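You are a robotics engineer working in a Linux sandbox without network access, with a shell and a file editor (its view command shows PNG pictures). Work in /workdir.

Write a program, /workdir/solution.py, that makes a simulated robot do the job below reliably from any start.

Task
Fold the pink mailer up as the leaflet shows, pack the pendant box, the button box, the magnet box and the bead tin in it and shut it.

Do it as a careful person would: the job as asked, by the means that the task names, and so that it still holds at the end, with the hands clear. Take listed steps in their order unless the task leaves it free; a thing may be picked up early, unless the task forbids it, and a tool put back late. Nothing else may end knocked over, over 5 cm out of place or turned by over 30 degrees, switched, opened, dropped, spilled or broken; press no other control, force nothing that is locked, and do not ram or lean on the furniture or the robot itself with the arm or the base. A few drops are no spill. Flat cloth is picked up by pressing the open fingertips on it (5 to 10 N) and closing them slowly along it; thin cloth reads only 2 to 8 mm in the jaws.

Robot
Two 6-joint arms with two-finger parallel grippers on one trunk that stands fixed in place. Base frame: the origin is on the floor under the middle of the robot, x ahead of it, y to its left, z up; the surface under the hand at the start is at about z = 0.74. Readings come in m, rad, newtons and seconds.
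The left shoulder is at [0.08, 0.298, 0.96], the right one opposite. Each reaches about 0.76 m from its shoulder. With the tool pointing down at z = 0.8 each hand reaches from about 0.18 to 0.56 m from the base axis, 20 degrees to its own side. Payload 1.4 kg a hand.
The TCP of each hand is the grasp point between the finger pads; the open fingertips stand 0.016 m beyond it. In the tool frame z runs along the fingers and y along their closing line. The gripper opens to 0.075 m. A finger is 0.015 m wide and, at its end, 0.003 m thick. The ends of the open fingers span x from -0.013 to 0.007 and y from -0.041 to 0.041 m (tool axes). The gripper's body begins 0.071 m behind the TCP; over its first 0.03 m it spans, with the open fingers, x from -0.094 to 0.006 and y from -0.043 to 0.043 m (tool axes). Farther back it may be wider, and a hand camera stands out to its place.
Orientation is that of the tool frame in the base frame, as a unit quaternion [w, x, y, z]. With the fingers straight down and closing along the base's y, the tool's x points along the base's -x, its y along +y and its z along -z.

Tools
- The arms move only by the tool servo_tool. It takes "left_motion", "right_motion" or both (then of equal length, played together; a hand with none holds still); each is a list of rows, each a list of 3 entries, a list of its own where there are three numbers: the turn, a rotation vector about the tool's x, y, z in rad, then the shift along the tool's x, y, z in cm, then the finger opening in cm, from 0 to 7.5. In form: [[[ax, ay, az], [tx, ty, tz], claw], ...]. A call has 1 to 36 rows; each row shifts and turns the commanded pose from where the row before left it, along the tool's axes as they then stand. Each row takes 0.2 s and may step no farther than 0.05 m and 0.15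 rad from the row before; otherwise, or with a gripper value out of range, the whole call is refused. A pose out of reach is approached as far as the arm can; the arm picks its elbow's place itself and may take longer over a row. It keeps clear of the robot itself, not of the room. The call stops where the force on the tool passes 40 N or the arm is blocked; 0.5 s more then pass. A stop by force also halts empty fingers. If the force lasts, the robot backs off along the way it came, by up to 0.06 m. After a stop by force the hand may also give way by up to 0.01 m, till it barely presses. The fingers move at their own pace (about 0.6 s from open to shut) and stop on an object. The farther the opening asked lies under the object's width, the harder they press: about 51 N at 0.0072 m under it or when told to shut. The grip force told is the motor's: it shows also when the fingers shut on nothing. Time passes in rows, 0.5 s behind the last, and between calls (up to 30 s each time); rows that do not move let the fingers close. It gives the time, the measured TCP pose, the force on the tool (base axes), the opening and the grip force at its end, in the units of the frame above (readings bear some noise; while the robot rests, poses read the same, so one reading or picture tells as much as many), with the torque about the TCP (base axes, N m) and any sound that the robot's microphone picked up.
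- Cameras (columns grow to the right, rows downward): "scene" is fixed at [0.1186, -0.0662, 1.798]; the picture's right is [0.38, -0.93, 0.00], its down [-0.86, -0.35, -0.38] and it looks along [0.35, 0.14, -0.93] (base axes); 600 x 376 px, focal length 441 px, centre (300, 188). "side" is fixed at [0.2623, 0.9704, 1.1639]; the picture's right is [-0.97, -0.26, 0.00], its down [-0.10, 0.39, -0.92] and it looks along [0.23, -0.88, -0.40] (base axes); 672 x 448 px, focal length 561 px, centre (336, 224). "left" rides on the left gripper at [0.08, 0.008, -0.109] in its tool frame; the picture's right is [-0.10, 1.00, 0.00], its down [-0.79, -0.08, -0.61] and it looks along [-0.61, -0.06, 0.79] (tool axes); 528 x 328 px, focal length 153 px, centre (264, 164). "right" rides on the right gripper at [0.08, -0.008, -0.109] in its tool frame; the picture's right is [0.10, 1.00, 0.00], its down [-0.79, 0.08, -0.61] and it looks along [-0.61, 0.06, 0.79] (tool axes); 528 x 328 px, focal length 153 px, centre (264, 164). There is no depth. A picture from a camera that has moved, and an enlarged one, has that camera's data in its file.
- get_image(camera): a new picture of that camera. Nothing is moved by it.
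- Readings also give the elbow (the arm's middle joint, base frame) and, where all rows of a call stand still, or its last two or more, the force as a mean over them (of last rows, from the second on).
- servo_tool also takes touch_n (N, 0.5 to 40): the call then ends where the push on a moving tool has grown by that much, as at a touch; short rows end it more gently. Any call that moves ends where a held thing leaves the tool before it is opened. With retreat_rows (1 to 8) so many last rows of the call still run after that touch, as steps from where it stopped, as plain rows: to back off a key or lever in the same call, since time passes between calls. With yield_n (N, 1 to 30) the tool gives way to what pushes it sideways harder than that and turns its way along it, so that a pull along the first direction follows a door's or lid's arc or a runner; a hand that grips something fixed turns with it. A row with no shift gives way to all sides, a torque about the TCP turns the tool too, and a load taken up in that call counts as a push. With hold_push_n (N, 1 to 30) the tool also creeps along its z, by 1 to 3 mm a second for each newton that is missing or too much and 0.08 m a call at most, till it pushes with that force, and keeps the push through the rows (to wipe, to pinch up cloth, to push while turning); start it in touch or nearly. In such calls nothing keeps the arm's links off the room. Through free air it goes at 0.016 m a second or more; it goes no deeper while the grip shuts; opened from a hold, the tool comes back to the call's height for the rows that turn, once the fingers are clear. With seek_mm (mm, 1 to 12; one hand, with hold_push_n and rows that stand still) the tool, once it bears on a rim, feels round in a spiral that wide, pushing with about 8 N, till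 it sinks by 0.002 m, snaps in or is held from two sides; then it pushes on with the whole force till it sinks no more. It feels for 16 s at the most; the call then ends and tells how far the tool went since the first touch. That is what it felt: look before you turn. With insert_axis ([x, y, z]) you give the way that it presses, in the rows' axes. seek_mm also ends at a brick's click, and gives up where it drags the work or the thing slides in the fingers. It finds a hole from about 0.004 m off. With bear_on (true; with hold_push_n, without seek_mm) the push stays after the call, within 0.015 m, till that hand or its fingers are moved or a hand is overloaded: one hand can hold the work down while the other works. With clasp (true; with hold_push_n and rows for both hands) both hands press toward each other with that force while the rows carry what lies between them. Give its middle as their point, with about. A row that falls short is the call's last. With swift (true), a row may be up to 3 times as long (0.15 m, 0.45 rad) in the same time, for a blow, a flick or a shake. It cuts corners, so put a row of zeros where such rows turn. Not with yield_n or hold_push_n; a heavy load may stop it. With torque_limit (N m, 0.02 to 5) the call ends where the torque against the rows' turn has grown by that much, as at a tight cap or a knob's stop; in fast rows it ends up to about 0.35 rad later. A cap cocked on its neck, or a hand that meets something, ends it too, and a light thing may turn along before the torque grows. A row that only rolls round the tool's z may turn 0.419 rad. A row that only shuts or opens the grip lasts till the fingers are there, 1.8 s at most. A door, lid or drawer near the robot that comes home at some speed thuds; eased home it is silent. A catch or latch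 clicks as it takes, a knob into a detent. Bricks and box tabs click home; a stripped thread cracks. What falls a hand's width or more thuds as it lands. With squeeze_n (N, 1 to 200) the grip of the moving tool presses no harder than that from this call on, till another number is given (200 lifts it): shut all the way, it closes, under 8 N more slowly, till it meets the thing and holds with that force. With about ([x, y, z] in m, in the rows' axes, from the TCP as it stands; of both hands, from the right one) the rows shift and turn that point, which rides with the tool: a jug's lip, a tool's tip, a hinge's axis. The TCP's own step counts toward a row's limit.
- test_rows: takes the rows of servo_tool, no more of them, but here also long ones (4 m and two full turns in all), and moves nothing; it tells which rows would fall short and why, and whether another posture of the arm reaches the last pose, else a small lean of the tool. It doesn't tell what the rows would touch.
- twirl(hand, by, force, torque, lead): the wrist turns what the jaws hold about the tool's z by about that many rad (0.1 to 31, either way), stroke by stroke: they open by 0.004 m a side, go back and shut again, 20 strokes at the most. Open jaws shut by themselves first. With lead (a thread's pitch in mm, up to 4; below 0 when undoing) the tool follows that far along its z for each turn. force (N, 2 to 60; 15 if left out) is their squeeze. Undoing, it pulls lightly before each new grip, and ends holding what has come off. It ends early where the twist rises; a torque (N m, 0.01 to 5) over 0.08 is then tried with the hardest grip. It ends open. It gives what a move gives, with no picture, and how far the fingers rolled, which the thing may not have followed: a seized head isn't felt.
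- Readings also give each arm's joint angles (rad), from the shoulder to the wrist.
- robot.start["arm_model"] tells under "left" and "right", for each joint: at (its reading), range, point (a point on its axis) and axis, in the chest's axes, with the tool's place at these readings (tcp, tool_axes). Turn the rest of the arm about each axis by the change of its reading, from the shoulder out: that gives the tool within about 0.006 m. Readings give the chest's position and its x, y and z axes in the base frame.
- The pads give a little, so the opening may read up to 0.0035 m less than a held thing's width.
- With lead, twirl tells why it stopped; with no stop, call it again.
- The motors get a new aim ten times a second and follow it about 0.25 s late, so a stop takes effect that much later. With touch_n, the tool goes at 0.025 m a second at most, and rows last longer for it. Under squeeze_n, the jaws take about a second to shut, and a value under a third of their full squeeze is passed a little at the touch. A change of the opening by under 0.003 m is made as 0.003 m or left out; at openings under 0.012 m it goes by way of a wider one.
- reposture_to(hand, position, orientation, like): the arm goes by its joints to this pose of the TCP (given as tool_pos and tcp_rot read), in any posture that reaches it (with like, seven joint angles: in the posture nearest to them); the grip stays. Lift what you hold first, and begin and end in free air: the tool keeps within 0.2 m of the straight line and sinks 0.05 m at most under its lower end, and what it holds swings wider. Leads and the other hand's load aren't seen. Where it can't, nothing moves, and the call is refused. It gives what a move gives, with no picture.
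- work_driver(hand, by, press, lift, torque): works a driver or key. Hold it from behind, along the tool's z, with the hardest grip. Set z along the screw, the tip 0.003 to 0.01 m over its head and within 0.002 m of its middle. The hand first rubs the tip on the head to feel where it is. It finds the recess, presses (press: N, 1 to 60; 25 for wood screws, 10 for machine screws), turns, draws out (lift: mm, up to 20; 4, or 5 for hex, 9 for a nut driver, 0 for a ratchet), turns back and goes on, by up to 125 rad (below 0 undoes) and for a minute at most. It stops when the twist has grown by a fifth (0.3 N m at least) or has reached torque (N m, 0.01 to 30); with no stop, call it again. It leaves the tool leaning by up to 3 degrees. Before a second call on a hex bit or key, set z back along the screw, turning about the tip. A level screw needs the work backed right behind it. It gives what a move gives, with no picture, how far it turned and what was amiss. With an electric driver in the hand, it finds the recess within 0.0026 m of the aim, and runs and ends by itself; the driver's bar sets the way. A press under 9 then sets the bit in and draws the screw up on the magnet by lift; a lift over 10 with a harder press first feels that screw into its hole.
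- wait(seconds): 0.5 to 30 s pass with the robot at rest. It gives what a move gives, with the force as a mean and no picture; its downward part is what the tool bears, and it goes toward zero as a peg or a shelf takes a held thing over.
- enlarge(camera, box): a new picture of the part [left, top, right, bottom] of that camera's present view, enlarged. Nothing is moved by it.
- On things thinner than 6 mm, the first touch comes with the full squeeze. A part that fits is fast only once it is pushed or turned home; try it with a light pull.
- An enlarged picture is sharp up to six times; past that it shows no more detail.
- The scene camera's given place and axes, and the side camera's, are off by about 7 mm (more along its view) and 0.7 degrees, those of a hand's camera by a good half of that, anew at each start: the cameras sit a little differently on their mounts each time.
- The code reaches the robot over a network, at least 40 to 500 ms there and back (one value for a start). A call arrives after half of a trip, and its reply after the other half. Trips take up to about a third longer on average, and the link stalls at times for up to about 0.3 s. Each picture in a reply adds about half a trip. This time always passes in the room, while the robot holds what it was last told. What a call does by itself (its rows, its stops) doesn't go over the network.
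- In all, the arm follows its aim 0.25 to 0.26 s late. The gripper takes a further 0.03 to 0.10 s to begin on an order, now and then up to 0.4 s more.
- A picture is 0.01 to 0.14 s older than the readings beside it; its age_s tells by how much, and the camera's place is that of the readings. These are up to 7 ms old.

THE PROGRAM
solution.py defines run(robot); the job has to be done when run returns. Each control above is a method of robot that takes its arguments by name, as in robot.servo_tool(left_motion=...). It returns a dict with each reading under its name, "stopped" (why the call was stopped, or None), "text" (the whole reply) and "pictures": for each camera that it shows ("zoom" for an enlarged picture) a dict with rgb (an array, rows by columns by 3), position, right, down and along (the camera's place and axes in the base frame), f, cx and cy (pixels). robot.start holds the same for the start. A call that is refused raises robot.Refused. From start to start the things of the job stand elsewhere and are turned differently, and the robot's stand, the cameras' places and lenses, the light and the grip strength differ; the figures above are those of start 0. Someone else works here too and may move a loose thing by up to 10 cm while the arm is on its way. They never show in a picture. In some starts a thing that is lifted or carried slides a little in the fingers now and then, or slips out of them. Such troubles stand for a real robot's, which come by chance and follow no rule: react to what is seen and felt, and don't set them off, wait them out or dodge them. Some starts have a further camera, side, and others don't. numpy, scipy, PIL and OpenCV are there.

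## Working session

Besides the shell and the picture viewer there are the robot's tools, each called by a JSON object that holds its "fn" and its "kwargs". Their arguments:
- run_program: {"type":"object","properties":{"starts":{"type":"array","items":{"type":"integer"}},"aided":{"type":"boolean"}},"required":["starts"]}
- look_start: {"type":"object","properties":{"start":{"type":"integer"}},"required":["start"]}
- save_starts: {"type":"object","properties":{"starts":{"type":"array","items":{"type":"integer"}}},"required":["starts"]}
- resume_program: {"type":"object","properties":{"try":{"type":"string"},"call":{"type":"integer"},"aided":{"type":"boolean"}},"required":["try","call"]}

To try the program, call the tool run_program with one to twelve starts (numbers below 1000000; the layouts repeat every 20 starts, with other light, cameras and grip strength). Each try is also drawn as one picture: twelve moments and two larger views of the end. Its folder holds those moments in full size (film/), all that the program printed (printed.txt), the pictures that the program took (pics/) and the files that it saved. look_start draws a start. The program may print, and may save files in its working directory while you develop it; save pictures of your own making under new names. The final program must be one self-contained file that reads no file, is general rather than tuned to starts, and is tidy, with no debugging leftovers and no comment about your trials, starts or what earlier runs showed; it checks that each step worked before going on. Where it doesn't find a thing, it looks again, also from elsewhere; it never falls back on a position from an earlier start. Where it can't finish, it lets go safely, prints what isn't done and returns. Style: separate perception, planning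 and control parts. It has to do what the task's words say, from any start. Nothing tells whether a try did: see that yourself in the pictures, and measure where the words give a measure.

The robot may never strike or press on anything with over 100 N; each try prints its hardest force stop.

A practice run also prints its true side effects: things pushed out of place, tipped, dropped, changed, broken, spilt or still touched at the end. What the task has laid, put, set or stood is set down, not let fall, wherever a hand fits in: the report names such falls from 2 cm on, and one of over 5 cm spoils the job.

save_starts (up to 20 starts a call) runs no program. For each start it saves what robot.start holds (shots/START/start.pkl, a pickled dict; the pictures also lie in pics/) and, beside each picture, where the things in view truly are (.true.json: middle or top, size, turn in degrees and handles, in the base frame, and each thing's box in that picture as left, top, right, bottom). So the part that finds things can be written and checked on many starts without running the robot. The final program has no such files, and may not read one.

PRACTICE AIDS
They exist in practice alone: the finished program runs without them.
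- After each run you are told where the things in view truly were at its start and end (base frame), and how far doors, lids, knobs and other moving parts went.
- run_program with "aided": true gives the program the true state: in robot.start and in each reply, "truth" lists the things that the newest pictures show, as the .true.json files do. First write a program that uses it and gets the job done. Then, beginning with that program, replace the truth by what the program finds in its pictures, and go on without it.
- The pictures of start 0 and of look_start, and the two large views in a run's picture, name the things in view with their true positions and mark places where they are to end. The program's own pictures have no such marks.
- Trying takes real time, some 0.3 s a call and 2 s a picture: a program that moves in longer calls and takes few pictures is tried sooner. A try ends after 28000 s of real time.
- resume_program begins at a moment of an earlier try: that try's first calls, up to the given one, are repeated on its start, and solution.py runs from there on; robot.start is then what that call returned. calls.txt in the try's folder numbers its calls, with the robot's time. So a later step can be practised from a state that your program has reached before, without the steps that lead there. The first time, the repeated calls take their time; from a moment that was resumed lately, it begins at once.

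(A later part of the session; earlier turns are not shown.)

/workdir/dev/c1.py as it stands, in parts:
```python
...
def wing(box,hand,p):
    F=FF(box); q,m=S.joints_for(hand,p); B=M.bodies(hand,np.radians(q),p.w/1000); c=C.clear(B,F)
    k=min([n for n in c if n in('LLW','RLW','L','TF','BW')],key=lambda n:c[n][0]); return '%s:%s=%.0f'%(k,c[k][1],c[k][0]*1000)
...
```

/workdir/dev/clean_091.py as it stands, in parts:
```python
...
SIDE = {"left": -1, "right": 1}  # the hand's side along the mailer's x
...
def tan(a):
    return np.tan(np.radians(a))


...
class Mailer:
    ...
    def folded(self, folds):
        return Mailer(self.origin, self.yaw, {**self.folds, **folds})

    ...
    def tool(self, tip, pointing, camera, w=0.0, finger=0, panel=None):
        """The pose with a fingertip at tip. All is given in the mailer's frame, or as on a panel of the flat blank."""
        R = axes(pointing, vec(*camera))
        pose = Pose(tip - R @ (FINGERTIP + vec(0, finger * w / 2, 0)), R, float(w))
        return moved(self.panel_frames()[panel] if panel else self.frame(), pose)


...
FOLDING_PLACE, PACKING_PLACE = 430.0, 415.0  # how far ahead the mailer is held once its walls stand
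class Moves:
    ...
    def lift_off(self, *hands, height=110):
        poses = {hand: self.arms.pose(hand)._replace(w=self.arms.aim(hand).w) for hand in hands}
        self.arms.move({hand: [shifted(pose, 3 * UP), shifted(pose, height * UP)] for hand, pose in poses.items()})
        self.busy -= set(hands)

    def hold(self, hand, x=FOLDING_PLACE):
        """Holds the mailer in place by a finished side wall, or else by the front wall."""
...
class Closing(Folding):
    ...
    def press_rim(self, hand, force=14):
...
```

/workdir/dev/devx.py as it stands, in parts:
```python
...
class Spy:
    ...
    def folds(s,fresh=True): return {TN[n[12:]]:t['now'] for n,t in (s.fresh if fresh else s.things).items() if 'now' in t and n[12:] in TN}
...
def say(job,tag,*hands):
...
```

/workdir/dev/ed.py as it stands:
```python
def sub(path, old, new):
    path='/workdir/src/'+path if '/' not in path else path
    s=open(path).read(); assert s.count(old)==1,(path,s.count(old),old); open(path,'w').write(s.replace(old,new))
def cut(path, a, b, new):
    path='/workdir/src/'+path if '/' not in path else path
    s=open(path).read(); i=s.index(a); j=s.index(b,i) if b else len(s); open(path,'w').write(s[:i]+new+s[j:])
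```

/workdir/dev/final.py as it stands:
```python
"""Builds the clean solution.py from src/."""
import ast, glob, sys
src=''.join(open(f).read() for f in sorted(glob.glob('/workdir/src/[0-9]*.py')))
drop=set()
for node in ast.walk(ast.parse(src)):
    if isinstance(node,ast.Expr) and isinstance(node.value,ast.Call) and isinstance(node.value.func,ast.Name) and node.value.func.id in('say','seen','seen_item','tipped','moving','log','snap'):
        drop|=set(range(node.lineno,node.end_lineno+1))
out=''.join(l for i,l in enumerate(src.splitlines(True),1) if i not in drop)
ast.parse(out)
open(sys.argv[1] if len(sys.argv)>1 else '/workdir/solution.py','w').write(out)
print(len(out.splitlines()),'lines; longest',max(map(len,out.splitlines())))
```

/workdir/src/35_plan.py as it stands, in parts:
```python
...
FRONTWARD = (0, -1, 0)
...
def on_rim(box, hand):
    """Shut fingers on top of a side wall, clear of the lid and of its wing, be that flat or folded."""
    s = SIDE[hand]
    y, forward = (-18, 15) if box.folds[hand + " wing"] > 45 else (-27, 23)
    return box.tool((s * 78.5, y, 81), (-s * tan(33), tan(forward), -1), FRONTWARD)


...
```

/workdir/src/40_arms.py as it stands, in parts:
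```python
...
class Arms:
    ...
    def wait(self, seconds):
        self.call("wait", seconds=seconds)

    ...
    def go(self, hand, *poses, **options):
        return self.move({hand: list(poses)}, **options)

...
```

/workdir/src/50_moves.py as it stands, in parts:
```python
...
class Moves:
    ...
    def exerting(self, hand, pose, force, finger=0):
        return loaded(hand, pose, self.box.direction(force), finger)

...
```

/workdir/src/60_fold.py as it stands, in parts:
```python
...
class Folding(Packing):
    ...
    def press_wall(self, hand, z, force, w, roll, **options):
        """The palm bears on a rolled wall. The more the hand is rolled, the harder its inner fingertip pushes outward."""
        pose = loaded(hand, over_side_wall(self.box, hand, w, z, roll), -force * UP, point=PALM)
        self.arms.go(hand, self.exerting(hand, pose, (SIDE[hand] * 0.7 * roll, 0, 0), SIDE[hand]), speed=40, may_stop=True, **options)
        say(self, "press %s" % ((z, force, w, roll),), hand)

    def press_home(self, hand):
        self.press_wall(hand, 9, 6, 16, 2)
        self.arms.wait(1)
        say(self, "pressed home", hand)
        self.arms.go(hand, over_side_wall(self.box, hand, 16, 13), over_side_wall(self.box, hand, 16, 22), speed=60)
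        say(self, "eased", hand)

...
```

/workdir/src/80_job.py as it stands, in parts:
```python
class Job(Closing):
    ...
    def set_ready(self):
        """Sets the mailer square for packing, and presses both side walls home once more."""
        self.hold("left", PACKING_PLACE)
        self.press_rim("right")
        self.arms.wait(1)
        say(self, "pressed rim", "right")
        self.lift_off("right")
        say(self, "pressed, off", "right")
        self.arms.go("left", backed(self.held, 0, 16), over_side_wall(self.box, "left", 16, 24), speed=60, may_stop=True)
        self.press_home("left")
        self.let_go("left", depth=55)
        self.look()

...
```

```bash
cd /workdir && python3 - <<'E'
import sys; sys.path.insert(0,'dev')
from ed import sub
sub('src/60_fold.py','''    def press_home(self, hand):
        self.press_wall(hand, 9, 6, 16, 2)
        self.arms.wait(1)
        say(self, "pressed home", hand)
''','''    def press_home(self, hand, enough=21.0):
        """Presses a locked wall harder and harder, till the force felt is enough to seat its tab."""
        for force in (6, 10, 14, 18):
            self.press_wall(hand, 9, force, 16, 2)
            self.arms.wait(1)
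            say(self, "pressed home", hand)
            if self.arms.force(hand)[2] > enough:
                break
''')
sub('src/80_job.py','''        """Sets the mailer square for packing, and presses both side walls home once more."""
        self.hold("left", PACKING_PLACE)
        self.press_rim("right")
        self.arms.wait(1)
        say(self, "pressed rim", "right")
        self.lift_off("right")
        say(self, "pressed, off", "right")
''','''        """Sets the mailer square for packing, and presses the wall by which it was held home once more."""
        self.hold("left", PACKING_PLACE)
''')
sub('src/35_plan.py','''    """Shut fingers on top of a side wall, clear of the lid and of its wing, be that flat or folded."""
    s = SIDE[hand]
    y, forward = (-18, 15) if box.folds[hand + " wing"] > 45 else (-27, 23)
    return box.tool((s * 78.5, y, 81), (-s * tan(33), tan(forward), -1), FRONTWARD)
''','''    """Shut fingers on top of a side wall, clear of the lid and of its folded wing."""
    s = SIDE[hand]
    return box.tool((s * 78.5, -18, 81), (-s * tan(33), tan(15), -1), FRONTWARD)
''')
E
grep -n "def on_rim" -A4 dev/clean_091.py; grep -n "def set_ready" -A8 dev/clean_091.py; cat src/40_arms.py; ls runs/095_start104/ck_* runs/095_start118/ck_*; cat dev/mk.sh
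```

```text
1008:def on_rim(box, hand):
1009-    """Shut fingers on top of a side wall, clear of the lid and its wings."""
1010-    s = SIDE[hand]
1011-    return box.tool((s * 78.5, -18, 81), (-s * tan(33), tan(15), -1), FRONTWARD)
1012-
2066:    def set_ready(self):
2067-        self.hold("left", PACKING_PLACE)
2068-        self.arms.go("left", backed(self.held, 0, 16), over_side_wall(self.box, "left", 16, 24), speed=60, may_stop=True)
2069-        self.press_home("left")  # the hold may have drawn its tab up a little
2070-        self.let_go("left", depth=55)
2071-        self.look()
2072-
2073-    def steps(self):
2074-        return [("find the blank", self.survey),


# ----------------------------------------------------------------------------
# Control
# ----------------------------------------------------------------------------

ROW_TIME, ROW_SHIFT, ROW_TURN, CALL_ROWS = 0.2, 48.0, 8.3, 36
ITEM_SQUEEZE, FULL_SQUEEZE = 25, 200


def as_rows(way):
    return [[np.radians(turn_between(a.R, b.R)).tolist(), (a.R.T @ (b.p - a.p) / 10).tolist(), float(np.clip(b.w / 10, 0, 7.5))]
            for a, b in zip(way, way[1:])]


class Arms:
    """Moves the hands through poses. These are true poses, as far as the arms' errors are known."""

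    def __init__(self, robot):
        self.robot, self.reading, self.heard = robot, robot.start, ""
        self.errors = {hand: np.zeros(9) for hand in HANDS}
        self.told = {hand: self.as_read(hand) for hand in HANDS}

    def call(self, name, **arguments):
        try:
            reply = getattr(self.robot, name)(**arguments)
        except self.robot.Refused as refusal:
            raise Failure("the robot refused a call: %s" % refusal)
        if "left_tool_pos" in reply:
            self.reading = reply
        self.heard += " ".join(re.findall(r"heard: .*", reply["text"]))
        for hand in re.findall(r"stopped \((left|right) hand\).*now the measured one", reply["text"]):  # a hand at rest is stopped too
            self.reset(hand)
        return reply

    def reset(self, hand):
        """Takes the measured pose for the commanded one, as the robot does after a stop."""
        self.told[hand] = self.as_read(hand)._replace(w=self.told[hand].w)

    def as_read(self, hand):
        w, x, y, z = self.reading[hand + "_tcp_rot"]
        return Pose(1000 * vec(*self.reading[hand + "_tool_pos"]), Rotation.from_quat([x, y, z, w]).as_matrix(),
                    1000 * self.reading[hand + "_grip_width"])

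    def to_true(self, hand, pose):
        return moved(misreading(hand, joints_for(hand, pose)[0], self.errors[hand]), pose)

    def to_told(self, hand, pose):
        errors = self.errors[hand]
        q = joints_for(hand, shifted(pose, -errors[:3]))[0] - errors[3:]
        return within_joints(hand, moved(np.linalg.inv(misreading(hand, q, errors)), pose))

    def pose(self, hand):
        return self.to_true(hand, self.as_read(hand))

    def aim(self, hand):
        return self.to_true(hand, self.told[hand])

    def tip(self, hand, finger=0):
        return fingertip(self.pose(hand), finger)

    def force(self, hand):
        return vec(*self.reading[hand + "_contact_force"])

    def lag(self, hand):
        """From where the fingertip is to where it was told to be."""
        return fingertip(self.aim(hand)) - self.tip(hand)

    def wait(self, seconds):
        self.call("wait", seconds=seconds)

    def move(self, ways, speed=200.0, spin=40.0, carrying=False, may_stop=False, **options):
        """Takes each hand through its list of poses, in step. Gives the reason of a stop, which fails unless it may stop.

        The robot stops when a thing leaves the fingers. Unless they are carrying it, the move then goes on."""
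        count = max(map(len, ways.values()))
        ahead = [{hand: self.to_told(hand, way[min(i, len(way) - 1)]) for hand, way in ways.items()} for i in range(count)]
        for _ in range(30):
            rows = [{hand: self.told[hand] for hand in ways}]
            for goal in ahead:
                legs = {hand: (rows[-1][hand], goal[hand]) for hand in ways}
                count = max(max(np.linalg.norm(b.p - a.p) / min(speed * ROW_TIME, ROW_SHIFT),
                                np.linalg.norm(turn_between(a.R, b.R)) / min(spin * ROW_TIME, ROW_TURN)) for a, b in legs.values())
                count = max(1, int(np.ceil(count - 1e-3)))
                rows += [{hand: between(a, b, (k + 1) / count) for hand, (a, b) in legs.items()} for k in range(count)]
            stopped, last = self.play(rows[:CALL_ROWS + 1], options)
            ahead = rows[last + (not stopped):]
            if not ahead or stopped and (carrying or "left the tool" not in stopped):
                break
        if stopped and not may_stop:
            raise Failure("a move was stopped: " + stopped)
        return stopped

    def play(self, rows, options):
        """One call. Gives the reason of a stop, and the last row that was begun."""
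        ways = {hand: [row[hand] for row in rows] for hand in rows[0]}
        reply = self.call("servo_tool", **{hand + "_motion": as_rows(way) for hand, way in ways.items()}, **options)
        short = re.search(r"hand out of reach.*", reply["text"])
        stopped = reply["stopped"] or (short and short.group(0))
        row = re.search(r"row (\d+)", stopped or "")
        last = min(int(row.group(1)), len(rows) - 1) if row else len(rows) - 1
        for hand in set(HANDS) - set(ways) if reply["stopped"] else ():  # a stop also resets the command of a hand at rest
            self.reset(hand)
        for hand, way in ways.items():
            a, b, now = way[last - 1], way[last], self.as_read(hand)
            step = b.p - a.p
            if "now the measured one" in (stopped or "") or hand + " hand out of reach" in reply["text"]:
                self.told[hand] = now._replace(w=b.w)
            elif stopped and step @ step > 1e-6:
                self.told[hand] = b._replace(p=a.p + step * ((now.p - a.p) @ step) / (step @ step))
            else:
                self.told[hand] = b
        return stopped, last

    def can_go(self, hand, *poses):
        """Whether the arm would get through these poses, by the robot's own test."""
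        way = [self.told[hand]] + [self.to_told(hand, pose) for pose in poses]
        way = way[:1] + [between(a, b, share) for a, b in zip(way, way[1:]) for share in (0.25, 0.5, 0.75, 1)]
        return "fall short" not in self.call("test_rows", **{hand + "_motion": as_rows(way)})["text"]

    def go(self, hand, *poses, **options):
        return self.move({hand: list(poses)}, **options)

    def shift(self, hand, by, w=None, **options):
        return self.go(hand, shifted(self.aim(hand), by, w), **options)

    def settle(self, hand, pose, finger=0, rounds=2, limit=12.0, **options):
        """Adds to the command what the arm gives under its load, so that the fingertip gets to the pose."""
        for _ in range(rounds):
            miss = fingertip(pose, finger) - self.tip(hand, finger)
            if np.linalg.norm(miss) < 1.5:
                break
            self.shift(hand, miss * min(1.0, limit / np.linalg.norm(miss)), speed=60, **options)
runs/095_start104/ck_000_cal_t0.00.pkl
runs/095_start104/ck_021_clear_t16.50.pkl
runs/095_start104/ck_052_place_t50.10.pkl
runs/095_start104/ck_132_walls-liftedge132_t129.80.pkl
runs/095_start104/ck_132_walls_t129.80.pkl
runs/095_start104/ck_150_walls-turnedge150_t154.40.pkl
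runs/095_start104/ck_166_walls-creasewall166_t178.20.pkl
runs/095_start104/ck_188_walls-raiseback188_t211.20.pkl
runs/095_start104/ck_206_walls-tiltback206_t244.10.pkl
runs/095_start104/ck_216_walls-creasewall216_t261.80.pkl
runs/095_start104/ck_235_walls-liftedge235_t296.00.pkl
runs/095_start104/ck_250_walls-turnedge250_t319.70.pkl
runs/095_start104/ck_265_walls-raisefront265_t342.50.pkl
runs/095_start104/ck_283_lears-startbackear283_t370.50.pkl
runs/095_start104/ck_283_lears_t370.50.pkl
runs/095_start104/ck_300_lears-foldear300_t394.80.pkl
runs/095_start104/ck_312_lears-foldear312_t418.50.pkl
runs/095_start104/ck_329_lside-creaseouter329_t447.00.pkl
runs/095_start104/ck_329_lside_t447.00.pkl
runs/095_start104/ck_339_lside-rightbackwall339_t467.40.pkl
runs/095_start104/ck_345_lside-lockside345_t477.20.pkl
runs/095_start104/ck_368_rears-startbackear368_t509.00.pkl
runs/095_start104/ck_368_rears_t509.00.pkl
runs/095_start104/ck_388_rears-foldear388_t536.50.pkl
runs/095_start104/ck_399_rears-foldear399_t555.90.pkl
runs/095_start104/ck_412_rside-creaseouter412_t577.30.pkl
runs/095_start104/ck_412_rside_t577.30.pkl
runs/095_start104/ck_422_rside-lockside422_t594.00.pkl
runs/095_start104/ck_445_ready_t625.60.pkl
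runs/095_start104/ck_466_pack_t647.20.pkl
runs/095_start104/ck_558_flaps_t776.50.pkl
runs/095_start104/ck_562_flaps-foldwing562_t778.70.pkl
runs/095_start104/ck_572_flaps-foldwing572_t803.50.pkl
runs/095_start104/ck_584_flaps-foldtuck584_t828.60.pkl
runs/095_start104/ck_595_shut-shutlid595_t849.80.pkl
runs/095_start104/ck_595_shut_t849.80.pkl
runs/095_start104/ck_614_end_t877.10.pkl
runs/095_start118/ck_000_cal_t0.00.pkl
runs/095_start118/ck_021_clear_t29.90.pkl
runs/095_start118/ck_050_place_t80.80.pkl
runs/095_start118/ck_095_walls-liftedge95_t147.10.pkl
runs/095_start118/ck_095_walls_t147.10.pkl
runs/095_start118/ck_113_walls-turnedge113_t181.60.pkl
runs/095_start118/ck_129_walls-creasewall129_t213.50.pkl
runs/095_start118/ck_149_walls-raiseback149_t254.50.pkl
runs/095_start118/ck_167_walls-tiltback167_t317.30.pkl
runs/095_start118/ck_177_walls-creasewall177_t340.40.pkl
runs/095_start118/ck_197_walls-liftedge197_t384.00.pkl
runs/095_start118/ck_211_walls-turnedge211_t413.10.pkl
runs/095_start118/ck_227_walls-raisefront227_t443.20.pkl
runs/095_start118/ck_245_lears-startbackear245_t479.00.pkl
runs/095_start118/ck_245_lears_t479.00.pkl
runs/095_start118/ck_263_lears-foldear263_t520.90.pkl
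runs/095_start118/ck_274_lears-foldear274_t549.60.pkl
runs/095_start118/ck_288_lside-creaseouter288_t582.50.pkl
runs/095_start118/ck_288_lside_t582.50.pkl
runs/095_start118/ck_298_lside-rightbackwall298_t605.30.pkl
runs/095_start118/ck_304_lside-lockside304_t618.10.pkl
runs/095_start118/ck_327_rears-startbackear327_t660.60.pkl
runs/095_start118/ck_327_rears_t660.60.pkl
runs/095_start118/ck_346_rears-foldear346_t699.70.pkl
runs/095_start118/ck_357_rears-foldear357_t724.00.pkl
runs/095_start118/ck_371_rside-creaseouter371_t752.20.pkl
runs/095_start118/ck_371_rside_t752.20.pkl
runs/095_start118/ck_381_rside-lockside381_t773.10.pkl
runs/095_start118/ck_403_ready_t813.10.pkl
runs/095_start118/ck_424_pack_t843.70.pkl
runs/095_start118/ck_558_flaps_t1083.20.pkl
runs/095_start118/ck_562_flaps-foldwing562_t1085.80.pkl
runs/095_start118/ck_572_flaps-foldwing572_t1116.10.pkl
runs/095_start118/ck_584_flaps-foldtuck584_t1146.50.pkl
runs/095_start118/ck_596_shut-shutlid596_t1174.30.pkl
runs/095_start118/ck_596_shut_t1174.30.pkl
runs/095_start118/ck_615_end_t1209.50.pkl
#!/bin/bash
# mk.sh [main] -> solution.py (development build)
cd /workdir; cat src/[0-8]*.py dev/devx.py ${1:-dev/main.py} > solution.py; python3 -m py_compile solution.py
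```

```bash
cd /workdir && python3 - <<'E'
import sys; sys.path.insert(0,'dev')
from ed import sub
sub('src/60_fold.py','''        self.arms.go(hand, self.exerting(hand, pose, (SIDE[hand] * 0.7 * roll, 0, 0), SIDE[hand]), speed=40, may_stop=True, **options)
        say(self, "press %s" % ((z, force, w, roll),), hand)
''','''        stopped = self.arms.go(hand, self.exerting(hand, pose, (SIDE[hand] * 0.7 * roll, 0, 0), SIDE[hand]), speed=40, may_stop=True, **options)
        say(self, "press %s" % ((z, force, w, roll),), hand)
        return stopped
''')
sub('src/60_fold.py','''            self.press_wall(hand, 9, force, 16, 2)
            self.arms.wait(1)
            say(self, "pressed home", hand)
            if self.arms.force(hand)[2] > enough:
''','''            stopped = self.press_wall(hand, 9, force, 16, 2)
            self.arms.wait(1)
            say(self, "pressed home", hand)
            if stopped or self.arms.force(hand)[2] > enough:
''')
E
echo 095 > dev/from; echo pack > dev/stop; dev/mk.sh; cat dev/main.py | head -80
```

```text
def run(robot):
    job,at=begin(robot)
    tags=['cal','clear','place','walls','lears','lside','rears','rside','ready','pack','flaps','shut']
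    stages(job,at,[(t,f) for t,(n,f) in zip(tags,job.steps())]+[('end',None)])
    snap(job,(0,0,60),250)
```

{"fn": "resume_program", "kwargs": {"try": "runs/095_start104", "call": 422, "aided": true}}

```text
start 104: the program ran to its end; ended at 648 s after 45 calls; force stops 0; side effects: none; picture: runs/096_start104/film.png
truly, at the start (base frame, m): pink mailer middle [0.469, 0.158, 0.741], turned 146.0 degrees; pendant box middle [0.276, 0.398, 0.748], turned -74.0 degrees; pink mailer inside top [0.467, 0.155, 0.743], turned 146.0 degrees; button box middle [0.514, 0.508, 0.748], turned 72.0 degrees; magnet box middle [0.318, -0.232, 0.748], turned 157.0 degrees; bead tin middle [0.479, -0.243, 0.748], turned -100.0 degrees; pink mailer right wall top middle [0.333, 0.25, 0.741], turned to 0.0 degrees (shut 90.0, open 0.0); pink mailer right outer wall middle [0.368, 0.226, 0.741], turned to -0.0 degrees (shut 90.0, open 0.0); pink mailer right inner wall middle [0.299, 0.272, 0.741], turned to 0.0 degrees (shut 90.0, open 0.0); pink mailer right back ear middle [0.334, 0.142, 0.741], turned to 0.0 degrees (shut 90.0, open 0.0); pink mailer tuck flap middle [0.322, -0.06, 0.741], turned to -0.0 degrees (shut 90.0, open 0.0); pink mailer right front ear middle [0.433, 0.289, 0.741], turned to -0.0 degrees (shut 90.0, open 0.0); pink mailer lid middle [0.369, 0.01, 0.741], turned to -0.0 degrees (shut 90.0, open 0.0); pink mailer right lid wing middle [0.287, 0.067, 0.741], turned to 0.0 degrees (shut 90.0, open 0.0); pink mailer back wall middle [0.419, 0.083, 0.741], turned to -0.0 degrees (shut 90.0, open 0.0); pink mailer front wall middle [0.519, 0.232, 0.741], turned to -0.0 degrees (shut 90.0, open 0.0)
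truly, at the end (base frame, m): pink mailer middle [0.42, 0.007, 0.741], turned -91.0 degrees; pendant box middle [0.276, 0.398, 0.748], turned -74.0 degrees; pink mailer inside top [0.424, 0.007, 0.743], turned -91.0 degrees; button box middle [0.514, 0.508, 0.748], turned 72.0 degrees; magnet box middle [0.451, -0.376, 0.748], turned 132.0 degrees; bead tin middle [0.346, -0.394, 0.748], turned -126.0 degrees; pink mailer left lid wing middle [0.476, 0.106, 0.867], turned to -0.1 degrees (shut 90.0, open 0.0); pink mailer right lid wing middle [0.473, -0.094, 0.867], turned to -1.2 degrees (shut 90.0, open 0.0); pink mailer left wall top middle [0.421, 0.087, 0.818], turned to 91.5 degrees (shut 90.0, open 0.0); pink mailer right wall top middle [0.419, -0.073, 0.818], turned to 92.4 degrees (shut 90.0, open 0.0); pink mailer left front ear middle [0.393, 0.087, 0.778], turned to 89.5 degrees (shut 90.0, open 0.0); pink mailer left outer wall middle [0.421, 0.09, 0.78], turned to 89.7 degrees (shut 90.0, open 0.0); pink mailer right front ear middle [0.39, -0.073, 0.778], turned to 89.5 degrees (shut 90.0, open 0.0); pink mailer right outer wall middle [0.419, -0.077, 0.78], turned to 89.7 degrees (shut 90.0, open 0.0); pink mailer left inner wall middle [0.421, 0.083, 0.781], turned to 88.0 degrees (shut 90.0, open 0.0); pink mailer right inner wall middle [0.419, -0.07, 0.781], turned to 87.1 degrees (shut 90.0, open 0.0)
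truly, parts that move: pink mailer right wall top turns from 90 (shut) to 0 (open) degrees: 0 at the start, -0.1 to 92.4 on the way, 92.4 at the end; pink mailer right outer wall turns from 90 (shut) to 0 (open) degrees: -0 at the start, -0.7 to 90.4 on the way, 89.7 at the end; pink mailer right inner wall turns from 90 (shut) to 0 (open) degrees: 0 at the start, 0 to 137 on the way, 87.1 at the end; pink mailer right back ear turns from 90 (shut) to 0 (open) degrees: 0 at the start, -44 to 158.5 on the way, 89.5 at the end; pink mailer tuck flap turns from 90 (shut) to 0 (open) degrees: -0 at the start, -0 to 0.5 on the way, 0.3 at the end; pink mailer right front ear turns from 90 (shut) to 0 (open) degrees: -0 at the start, -34.8 to 160.4 on the way, 89.5 at the end; pink mailer lid turns from 90 (shut) to 0 (open) degrees: -0 at the start, -1.5 to 4.3 on the way, -1.2 at the end; pink mailer right lid wing turns from 90 (shut) to 0 (open) degrees: 0 at the start, -1.2 to 0.2 on the way, -1.2 at the end
```

```bash
cd /workdir && grep -n "pressed home\|eased\|stopped" runs/096_start104/log.txt | cut -c1-170; echo rears > dev/stop; dev/mk.sh
```

```text
6:   [427] stopped in row 2 (right hand): the held thing left the tool; the commanded pose is now the measured one
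7:   [428] stopped in row 2 (right hand): the held thing left the tool; the commanded pose is now the measured one
9:   [430] stopped in row 3 (right hand): the held thing left the tool; the commanded pose is now the measured one
19:440 t620 pressed home |r 80,15,13 lag 12,-10,-11 F -4,-3,17 w16 att 1.8 told 4.1,30,-0 O89.6 T82.0 tab 75.7,1.7 |box 3,-1,2 +1 t0 | 
21:442 t623 pressed home |r 80,15,12 lag 15,-14,-13 F -3,-3,18 w16 att 1.6 told 4.6,29,0 O89.6 T84.9 tab 75.6,1.4 |box 3,-1,2 +1 t0 | RI=94 RT=85
23:444 t625 pressed home |r 80,14,11 lag 17,-18,-15 F -4,-3,20 w16 att 1.9 told 5.1,29,0 O89.6 T92.1 tab 75.6,0.5 |box 3,-1,2 +1 t0 | 
25:446 t627 pressed home |r 82,12,10 lag 19,-21,-17 F -4,-3,22 w16 att 2.4 told 5.6,28,0 O89.6 T92.4 tab 75.6,0.5 |box 3,-1,2 +1 t0 | 
26:447 t629 eased |r 81,12,21 lag -2,1,1 F -1,-1,-1 w16 att 0.7 told 0.0,32,-0 O89.6 T92.4 tab 75.6,0.5 |box 3,-1,2 +1 t0 | 
33:459 t640 pressed home |l -85,10,14 lag -7,-5,-11 F 0,-6,24 w16 att 2.7 told 4.1,30,-0 O90.3 T92.4 tab 76.7,0.4 |box -2,0,2 -1 t0 | 
34:460 t641 eased |l -79,12,21 lag 0,1,1 F 0,-1,0 w16 att -0.1 told -0.0,32,-0 O89.7 T91.5 tab 75.7,0.6 |box -2,1,1 -1 t0 | 
```

{"fn": "resume_program", "kwargs": {"try": "runs/095_start118", "call": 304, "aided": true}}

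```text
start 118: the program ran to its end; ended at 670 s after 28 calls; force stops 0; side effects: order box front is still touched; order box right front ear is still touched; picture: runs/097_start118/film.png
truly, at the start (base frame, m): pink mailer middle [0.432, 0.127, 0.741], turned -76.0 degrees; pendant box middle [0.351, 0.499, 0.748], turned 153.0 degrees; pink mailer inside top [0.435, 0.128, 0.743], turned -76.0 degrees; button box middle [0.63, 0.367, 0.748], turned 38.0 degrees; magnet box middle [0.322, -0.225, 0.748], turned 149.0 degrees; bead tin middle [0.361, -0.076, 0.748], turned 33.0 degrees; pink mailer left front ear middle [0.32, 0.205, 0.741], turned to -0.0 degrees (shut 90.0, open 0.0); pink mailer left wall top middle [0.391, 0.286, 0.741], turned to 0.0 degrees (shut 90.0, open 0.0); pink mailer left outer wall middle [0.402, 0.246, 0.741], turned to -0.0 degrees (shut 90.0, open 0.0); pink mailer right front ear middle [0.371, 0.006, 0.741], turned to -0.0 degrees (shut 90.0, open 0.0); pink mailer left inner wall middle [0.381, 0.326, 0.741], turned to 0.0 degrees (shut 90.0, open 0.0); pink mailer front wall middle [0.345, 0.105, 0.741], turned to -0.0 degrees (shut 90.0, open 0.0); pink mailer left back ear middle [0.492, 0.249, 0.741], turned to 0.0 degrees (shut 90.0, open 0.0); pink mailer right outer wall middle [0.462, 0.009, 0.741], turned to -0.0 degrees (shut 90.0, open 0.0); pink mailer right wall top middle [0.472, -0.031, 0.741], turned to 0.0 degrees (shut 90.0, open 0.0); pink mailer right inner wall middle [0.482, -0.071, 0.741], turned to 0.0 degrees (shut 90.0, open 0.0)
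truly, at the end (base frame, m): pink mailer middle [0.439, -0.001, 0.742], turned -92.0 degrees; pendant box middle [0.351, 0.499, 0.748], turned 153.0 degrees; pink mailer inside top [0.443, -0.001, 0.744], turned -92.0 degrees; button box middle [0.63, 0.367, 0.748], turned 38.0 degrees; magnet box middle [0.438, -0.385, 0.748], turned 120.0 degrees; bead tin middle [0.335, -0.398, 0.748], turned -25.0 degrees; pink mailer right front ear middle [0.379, -0.101, 0.779], turned to -8.5 degrees (shut 90.0, open 0.0); pink mailer front wall middle [0.385, 0.001, 0.78], turned to 87.6 degrees (shut 90.0, open 0.0); pink mailer right outer wall middle [0.435, -0.123, 0.743], turned to 0.3 degrees (shut 90.0, open 0.0); pink mailer right wall top middle [0.434, -0.164, 0.743], turned to 1.0 degrees (shut 90.0, open 0.0); pink mailer right back ear middle [0.498, -0.103, 0.78], turned to -26.7 degrees (shut 90.0, open 0.0); pink mailer back wall middle [0.491, -0.002, 0.782], turned to 88.6 degrees (shut 90.0, open 0.0); pink mailer right lid wing middle [0.49, -0.102, 0.869], turned to -0.1 degrees (shut 90.0, open 0.0); pink mailer right inner wall middle [0.433, -0.197, 0.767], turned to 37.2 degrees (shut 90.0, open 0.0); pink mailer lid middle [0.493, -0.002, 0.87], turned to -1.5 degrees (shut 90.0, open 0.0); pink mailer left front ear middle [0.411, 0.08, 0.78], turned to 89.4 degrees (shut 90.0, open 0.0)
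truly, parts that move: pink mailer left front ear turns from 90 (shut) to 0 (open) degrees: -0 at the start, -53.2 to 157.3 on the way, 89.4 at the end; pink mailer left wall top turns from 90 (shut) to 0 (open) degrees: 0 at the start, -0.6 to 92.1 on the way, 92.1 at the end; pink mailer left outer wall turns from 90 (shut) to 0 (open) degrees: -0 at the start, -0.6 to 90.4 on the way, 89.6 at the end; pink mailer right front ear turns from 90 (shut) to 0 (open) degrees: -0 at the start, -53.2 to 43.3 on the way, -8.5 at the end; pink mailer left inner wall turns from 90 (shut) to 0 (open) degrees: 0 at the start, 0 to 138.2 on the way, 87.4 at the end; pink mailer front wall turns from 90 (shut) to 0 (open) degrees: -0 at the start, -0 to 155.2 on the way, 87.6 at the end; pink mailer left back ear turns from 90 (shut) to 0 (open) degrees: 0 at the start, -56.1 to 153.7 on the way, 89.4 at the end; pink mailer right outer wall turns from 90 (shut) to 0 (open) degrees: -0 at the start, -0.1 to 5.1 on the way, 0.3 at the end
```

```bash
cd /workdir && grep -n "pressed home\|eased\|stopped" runs/097_start118/log.txt | cut -c1-170; python3 dev/final.py && wc -l solution.py && diff dev/clean_091.py solution.py
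```

```text
6:   [309] stopped in row 3 (left hand): the held thing left the tool; the commanded pose is now the measured one
8:   [311] stopped in row 2 (left hand): the held thing left the tool; the commanded pose is now the measured one
18:321 t651 pressed home |l -80,17,14 lag -12,-12,-11 F 3,-2,15 w16 att 2.1 told 4.1,30,-0 O89.6 T87.1 tab 75.6,1.1 |box -4,0,2 -1 t0 | 
20:323 t654 pressed home |l -80,17,12 lag -14,-17,-13 F 3,-3,20 w16 att 2.3 told 4.5,29,-0 O89.6 T92.0 tab 75.6,0.5 |box -4,0,2 -1 t0 | LI=87 LT=92
22:325 t657 pressed home |l -81,16,12 lag -16,-21,-16 F 4,-3,22 w16 att 2.4 told 5.0,28,0 O89.6 T92.1 tab 75.7,0.5 |box -4,1,2 -1 t0 | 
23:326 t659 eased |l -81,13,20 lag 1,0,2 F 0,1,-1 w16 att 0.6 told -0.0,32,-0 O89.6 T92.1 tab 75.7,0.5 |box -4,0,2 -1 t1 | 
2116 lines; longest 158
2116 solution.py
1009c1009
<     """Shut fingers on top of a side wall, clear of the lid and its wings."""
---
>     """Shut fingers on top of a side wall, clear of the lid and of its folded wing."""
1677c1677,1678
<         ready = on_edge(box, hand, max(top + inner, 30 - outer), 44, outer)
---
>         w = np.interp(outer + top + inner, (11, 17), (43, 35))  # the lower finger passes between the table and the edge
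>         ready = on_edge(box, hand, max(top + inner, 30 - outer), w, outer)
1680a1682,1683
>         if arms.force(hand)[2] > 4:  # a fingertip that bears on the table would dig in
>             arms.shift(hand, (2 - arms.lag(hand)[2]) * UP)
1870c1873,1874
<         self.arms.go(hand, self.exerting(hand, pose, (SIDE[hand] * 0.7 * roll, 0, 0), SIDE[hand]), speed=40, may_stop=True, **options)
---
>         stopped = self.arms.go(hand, self.exerting(hand, pose, (SIDE[hand] * 0.7 * roll, 0, 0), SIDE[hand]), speed=40, may_stop=True, **options)
>         return stopped
1872,1874c1876,1882
<     def press_home(self, hand):
<         self.press_wall(hand, 9, 6, 16, 2)
<         self.arms.wait(1)
---
>     def press_home(self, hand, enough=21.0):
>         """Presses a locked wall harder and harder, till the force felt is enough to seat its tab."""
>         for force in (6, 10, 14, 18):
>             stopped = self.press_wall(hand, 9, force, 16, 2)
>             self.arms.wait(1)
>             if stopped or self.arms.force(hand)[2] > enough:
>                 break
1962c1970
<     def press_rim(self, hand, force=14):
---
>     def press_rim(self, hand, force=14.0):
2066a2075
>         """Sets the mailer square for packing, and presses the wall by which it was held home once more."""
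2069c2078
<         self.press_home("left")  # the hold may have drawn its tab up a little
---
>         self.press_home("left")
```

```bash
cd /workdir && cp solution.py dev/clean_098.py && grep -n "truth\|open(\|pickle\|log(\|say(" solution.py | head
```

```text
309:        self.colour = np.log(smooth + 20)
```

{"fn": "run_program", "kwargs": {"starts": [120,121,122,123,124,125,126,127,128,129]}}

```text
start 120: the program ran to its end; ended at 926 s after 626 calls; force stops 0; side effects: none; picture: runs/098_start120/film.png
truly, at the start (base frame, m): pink mailer middle [0.404, 0.18, 0.741], turned -75.0 degrees; pendant box middle [0.603, 0.42, 0.748], turned 7.0 degrees; pink mailer inside top [0.408, 0.181, 0.743], turned -75.0 degrees; button box middle [0.437, 0.498, 0.748], turned -37.0 degrees; magnet box middle [0.436, -0.228, 0.748], turned -112.0 degrees; bead tin middle [0.577, -0.066, 0.748], turned 3.0 degrees; pink mailer left front ear middle [0.291, 0.256, 0.741], turned to -0.0 degrees (shut 90.0, open 0.0); pink mailer left outer wall middle [0.371, 0.298, 0.741], turned to -0.0 degrees (shut 90.0, open 0.0); pink mailer left wall top middle [0.36, 0.338, 0.741], turned to 0.0 degrees (shut 90.0, open 0.0); pink mailer front wall middle [0.317, 0.156, 0.741], turned to -0.0 degrees (shut 90.0, open 0.0); pink mailer left inner wall middle [0.349, 0.377, 0.741], turned to 0.0 degrees (shut 90.0, open 0.0); pink mailer left back ear middle [0.462, 0.303, 0.741], turned to 0.0 degrees (shut 90.0, open 0.0); pink mailer back wall middle [0.491, 0.204, 0.741], turned to -0.0 degrees (shut 90.0, open 0.0); pink mailer right front ear middle [0.346, 0.057, 0.741], turned to -0.0 degrees (shut 90.0, open 0.0); pink mailer right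 outer wall middle [0.436, 0.062, 0.741], turned to -0.0 degrees (shut 90.0, open 0.0); pink mailer left lid wing middle [0.548, 0.324, 0.741], turned to 0.0 degrees (shut 90.0, open 0.0)
truly, at the end (base frame, m): pink mailer middle [0.398, 0.0, 0.741], turned -92.0 degrees; pendant box middle [0.393, 0.004, 0.751], turned -1.0 degrees; pink mailer inside top [0.402, 0.0, 0.743], turned -92.0 degrees; button box middle [0.393, 0.006, 0.766], turned -1.0 degrees; magnet box middle [0.393, -0.002, 0.782], turned -91.0 degrees; bead tin middle [0.395, -0.005, 0.797], turned 7.0 degrees; pink mailer right wall top middle [0.396, -0.08, 0.818], turned to 92.6 degrees (shut 90.0, open 0.0); pink mailer left wall top middle [0.4, 0.081, 0.818], turned to 90.6 degrees (shut 90.0, open 0.0); pink mailer right front ear middle [0.367, -0.079, 0.779], turned to 89.5 degrees (shut 90.0, open 0.0); pink mailer right outer wall middle [0.395, -0.083, 0.78], turned to 89.7 degrees (shut 90.0, open 0.0); pink mailer left front ear middle [0.371, 0.081, 0.779], turned to 89.5 degrees (shut 90.0, open 0.0); pink mailer left outer wall middle [0.4, 0.084, 0.78], turned to 89.7 degrees (shut 90.0, open 0.0); pink mailer right inner wall middle [0.396, -0.076, 0.781], turned to 86.9 degrees (shut 90.0, open 0.0); pink mailer right lid wing middle [0.399, -0.07, 0.788], turned to 93.6 degrees (shut 90.0, open 0.0); pink mailer left inner wall middle [0.4, 0.077, 0.781], turned to 88.9 degrees (shut 90.0, open 0.0); pink mailer right back ear middle [0.424, -0.081, 0.778], turned to 89.5 degrees (shut 90.0, open 0.0)
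truly, parts that move: pink mailer left front ear turns from 90 (shut) to 0 (open) degrees: -0 at the start, -57.8 to 156.9 on the way, 89.5 at the end; pink mailer left outer wall turns from 90 (shut) to 0 (open) degrees: -0 at the start, -0.1 to 90.3 on the way, 89.7 at the end; pink mailer left wall top turns from 90 (shut) to 0 (open) degrees: 0 at the start, -0.5 to 93.9 on the way, 90.6 at the end; pink mailer front wall turns from 90 (shut) to 0 (open) degrees: -0 at the start, -0.3 to 156.6 on the way, 89.3 at the end; pink mailer left inner wall turns from 90 (shut) to 0 (open) degrees: 0 at the start, -0.1 to 137.7 on the way, 88.9 at the end; pink mailer left back ear turns from 90 (shut) to 0 (open) degrees: 0 at the start, -54.4 to 155.6 on the way, 89.5 at the end; pink mailer back wall turns from 90 (shut) to 0 (open) degrees: -0 at the start, -0.5 to 155.3 on the way, 89.4 at the end; pink mailer right front ear turns from 90 (shut) to 0 (open) degrees: -0 at the start, -57.8 to 164.6 on the way, 89.5 at the end
The mailer is folded, packed and shut.

start 121: the program ran to its end; ended at 854 s after 561 calls; force stops 0; side effects: none; picture: runs/098_start121/film.png
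truly, at the start (base frame, m): pink mailer middle [0.315, 0.096, 0.741], turned -98.0 degrees; pendant box middle [0.278, 0.519, 0.748], turned 160.0 degrees; pink mailer inside top [0.319, 0.096, 0.743], turned -98.0 degrees; button box middle [0.452, 0.287, 0.748], turned -60.0 degrees; magnet box middle [0.39, -0.192, 0.748], turned -57.0 degrees; bead tin middle [0.259, -0.237, 0.748], turned 36.0 degrees; pink mailer right outer wall middle [0.298, -0.024, 0.741], turned to -0.0 degrees (shut 90.0, open 0.0); pink mailer right wall top middle [0.293, -0.066, 0.741], turned to 0.0 degrees (shut 90.0, open 0.0); pink mailer right front ear middle [0.213, 0.007, 0.741], turned to -0.0 degrees (shut 90.0, open 0.0); pink mailer right inner wall middle [0.287, -0.106, 0.741], turned to 0.0 degrees (shut 90.0, open 0.0); pink mailer right back ear middle [0.389, -0.018, 0.741], turned to 0.0 degrees (shut 90.0, open 0.0); pink mailer front wall middle [0.227, 0.109, 0.741], turned to -0.0 degrees (shut 90.0, open 0.0); pink mailer left wall top middle [0.338, 0.259, 0.741], turned to 0.0 degrees (shut 90.0, open 0.0); pink mailer left outer wall middle [0.332, 0.217, 0.741], turned to -0.0 degrees (shut 90.0, open 0.0); pink mailer left inner wall middle [0.344, 0.299, 0.741], turned to 0.0 degrees (shut 90.0, open 0.0); pink mailer back wall middle [0.405, 0.084, 0.741], turned to -0.0 degrees (shut 90.0, open 0.0)
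truly, at the end (base frame, m): pink mailer middle [0.403, 0.01, 0.741], turned -92.0 degrees; pendant box middle [0.401, 0.012, 0.751], turned 178.0 degrees; pink mailer inside top [0.407, 0.009, 0.743], turned -92.0 degrees; button box middle [0.402, 0.013, 0.766], turned -1.0 degrees; magnet box middle [0.402, 0.009, 0.782], turned -91.0 degrees; bead tin middle [0.396, 0.01, 0.797], turned 19.0 degrees; pink mailer left wall top middle [0.405, 0.09, 0.818], turned to 91.3 degrees (shut 90.0, open 0.0); pink mailer right wall top middle [0.401, -0.071, 0.818], turned to 92.7 degrees (shut 90.0, open 0.0); pink mailer left front ear middle [0.376, 0.09, 0.779], turned to 89.5 degrees (shut 90.0, open 0.0); pink mailer left outer wall middle [0.406, 0.093, 0.78], turned to 89.7 degrees (shut 90.0, open 0.0); pink mailer right front ear middle [0.372, -0.07, 0.779], turned to 89.5 degrees (shut 90.0, open 0.0); pink mailer right outer wall middle [0.401, -0.074, 0.78], turned to 89.7 degrees (shut 90.0, open 0.0); pink mailer left inner wall middle [0.405, 0.086, 0.781], turned to 88.2 degrees (shut 90.0, open 0.0); pink mailer left lid wing middle [0.408, 0.079, 0.788], turned to 95.2 degrees (shut 90.0, open 0.0); pink mailer right inner wall middle [0.401, -0.067, 0.781], turned to 86.8 degrees (shut 90.0, open 0.0); pink mailer right lid wing middle [0.404, -0.061, 0.788], turned to 92.9 degrees (shut 90.0, open 0.0)
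truly, parts that move: pink mailer right outer wall turns from 90 (shut) to 0 (open) degrees: -0 at the start, -0.2 to 90.3 on the way, 89.7 at the end; pink mailer right wall top turns from 90 (shut) to 0 (open) degrees: 0 at the start, -0.8 to 94.3 on the way, 92.7 at the end; pink mailer right front ear turns from 90 (shut) to 0 (open) degrees: -0 at the start, -42.3 to 164.9 on the way, 89.5 at the end; pink mailer right inner wall turns from 90 (shut) to 0 (open) degrees: 0 at the start, 0 to 137 on the way, 86.8 at the end; pink mailer right back ear turns from 90 (shut) to 0 (open) degrees: 0 at the start, -55.4 to 159.2 on the way, 89.5 at the end; pink mailer front wall turns from 90 (shut) to 0 (open) degrees: -0 at the start, -0 to 152.3 on the way, 89.3 at the end; pink mailer left wall top turns from 90 (shut) to 0 (open) degrees: 0 at the start, -1.2 to 94.9 on the way, 91.3 at the end; pink mailer left outer wall turns from 90 (shut) to 0 (open) degrees: -0 at the start, -0.3 to 90.4 on the way, 89.7 at the end
The mailer is folded, packed and shut.

start 122: the program ran to its end; ended at 931 s after 611 calls; force stops 0; side effects: none; picture: runs/098_start122/film.png
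truly, at the start (base frame, m): pink mailer middle [0.497, -0.066, 0.741], turned -36.0 degrees; pendant box middle [0.348, 0.298, 0.748], turned 89.0 degrees; pink mailer inside top [0.499, -0.063, 0.743], turned -36.0 degrees; button box middle [0.456, 0.28, 0.748], turned -98.0 degrees; magnet box middle [0.321, -0.323, 0.748], turned 168.0 degrees; bead tin middle [0.549, -0.307, 0.748], turned -94.0 degrees; pink mailer left front ear middle [0.362, -0.077, 0.741], turned to -0.0 degrees (shut 90.0, open 0.0); pink mailer front wall middle [0.444, -0.139, 0.741], turned to -0.0 degrees (shut 90.0, open 0.0); pink mailer left inner wall middle [0.331, 0.054, 0.741], turned to 0.0 degrees (shut 90.0, open 0.0); pink mailer left wall top middle [0.364, 0.03, 0.741], turned to 0.0 degrees (shut 90.0, open 0.0); pink mailer left back ear middle [0.466, 0.066, 0.741], turned to 0.0 degrees (shut 90.0, open 0.0); pink mailer left lid wing middle [0.52, 0.136, 0.741], turned to 0.0 degrees (shut 90.0, open 0.0); pink mailer left outer wall middle [0.398, 0.006, 0.741], turned to -0.0 degrees (shut 90.0, open 0.0); pink mailer right front ear middle [0.528, -0.198, 0.741], turned to -0.0 degrees (shut 90.0, open 0.0); pink mailer back wall middle [0.55, 0.007, 0.741], turned to -0.0 degrees (shut 90.0, open 0.0); pink mailer right outer wall middle [0.596, -0.138, 0.741], turned to -0.0 degrees (shut 90.0, open 0.0)
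truly, at the end (base frame, m): pink mailer middle [0.408, -0.006, 0.741], turned -94.0 degrees; pendant box middle [0.403, -0.003, 0.751], turned 86.0 degrees; pink mailer inside top [0.412, -0.006, 0.743], turned -94.0 degrees; button box middle [0.404, -0.005, 0.766], turned -93.0 degrees; magnet box middle [0.405, -0.006, 0.782], turned 177.0 degrees; bead tin middle [0.409, -0.007, 0.797], turned -97.0 degrees; pink mailer left wall top middle [0.414, 0.074, 0.818], turned to 90.5 degrees (shut 90.0, open 0.0); pink mailer right wall top middle [0.403, -0.086, 0.818], turned to 91.6 degrees (shut 90.0, open 0.0); pink mailer left front ear middle [0.385, 0.076, 0.779], turned to 89.6 degrees (shut 90.0, open 0.0); pink mailer left outer wall middle [0.414, 0.078, 0.78], turned to 89.7 degrees (shut 90.0, open 0.0); pink mailer right outer wall middle [0.403, -0.089, 0.78], turned to 89.7 degrees (shut 90.0, open 0.0); pink mailer left inner wall middle [0.414, 0.071, 0.781], turned to 88.9 degrees (shut 90.0, open 0.0); pink mailer right front ear middle [0.374, -0.084, 0.779], turned to 89.5 degrees (shut 90.0, open 0.0); pink mailer left lid wing middle [0.416, 0.063, 0.788], turned to 95.4 degrees (shut 90.0, open 0.0); pink mailer right inner wall middle [0.403, -0.082, 0.781], turned to 87.9 degrees (shut 90.0, open 0.0); pink mailer right lid wing middle [0.406, -0.076, 0.788], turned to 93.3 degrees (shut 90.0, open 0.0)
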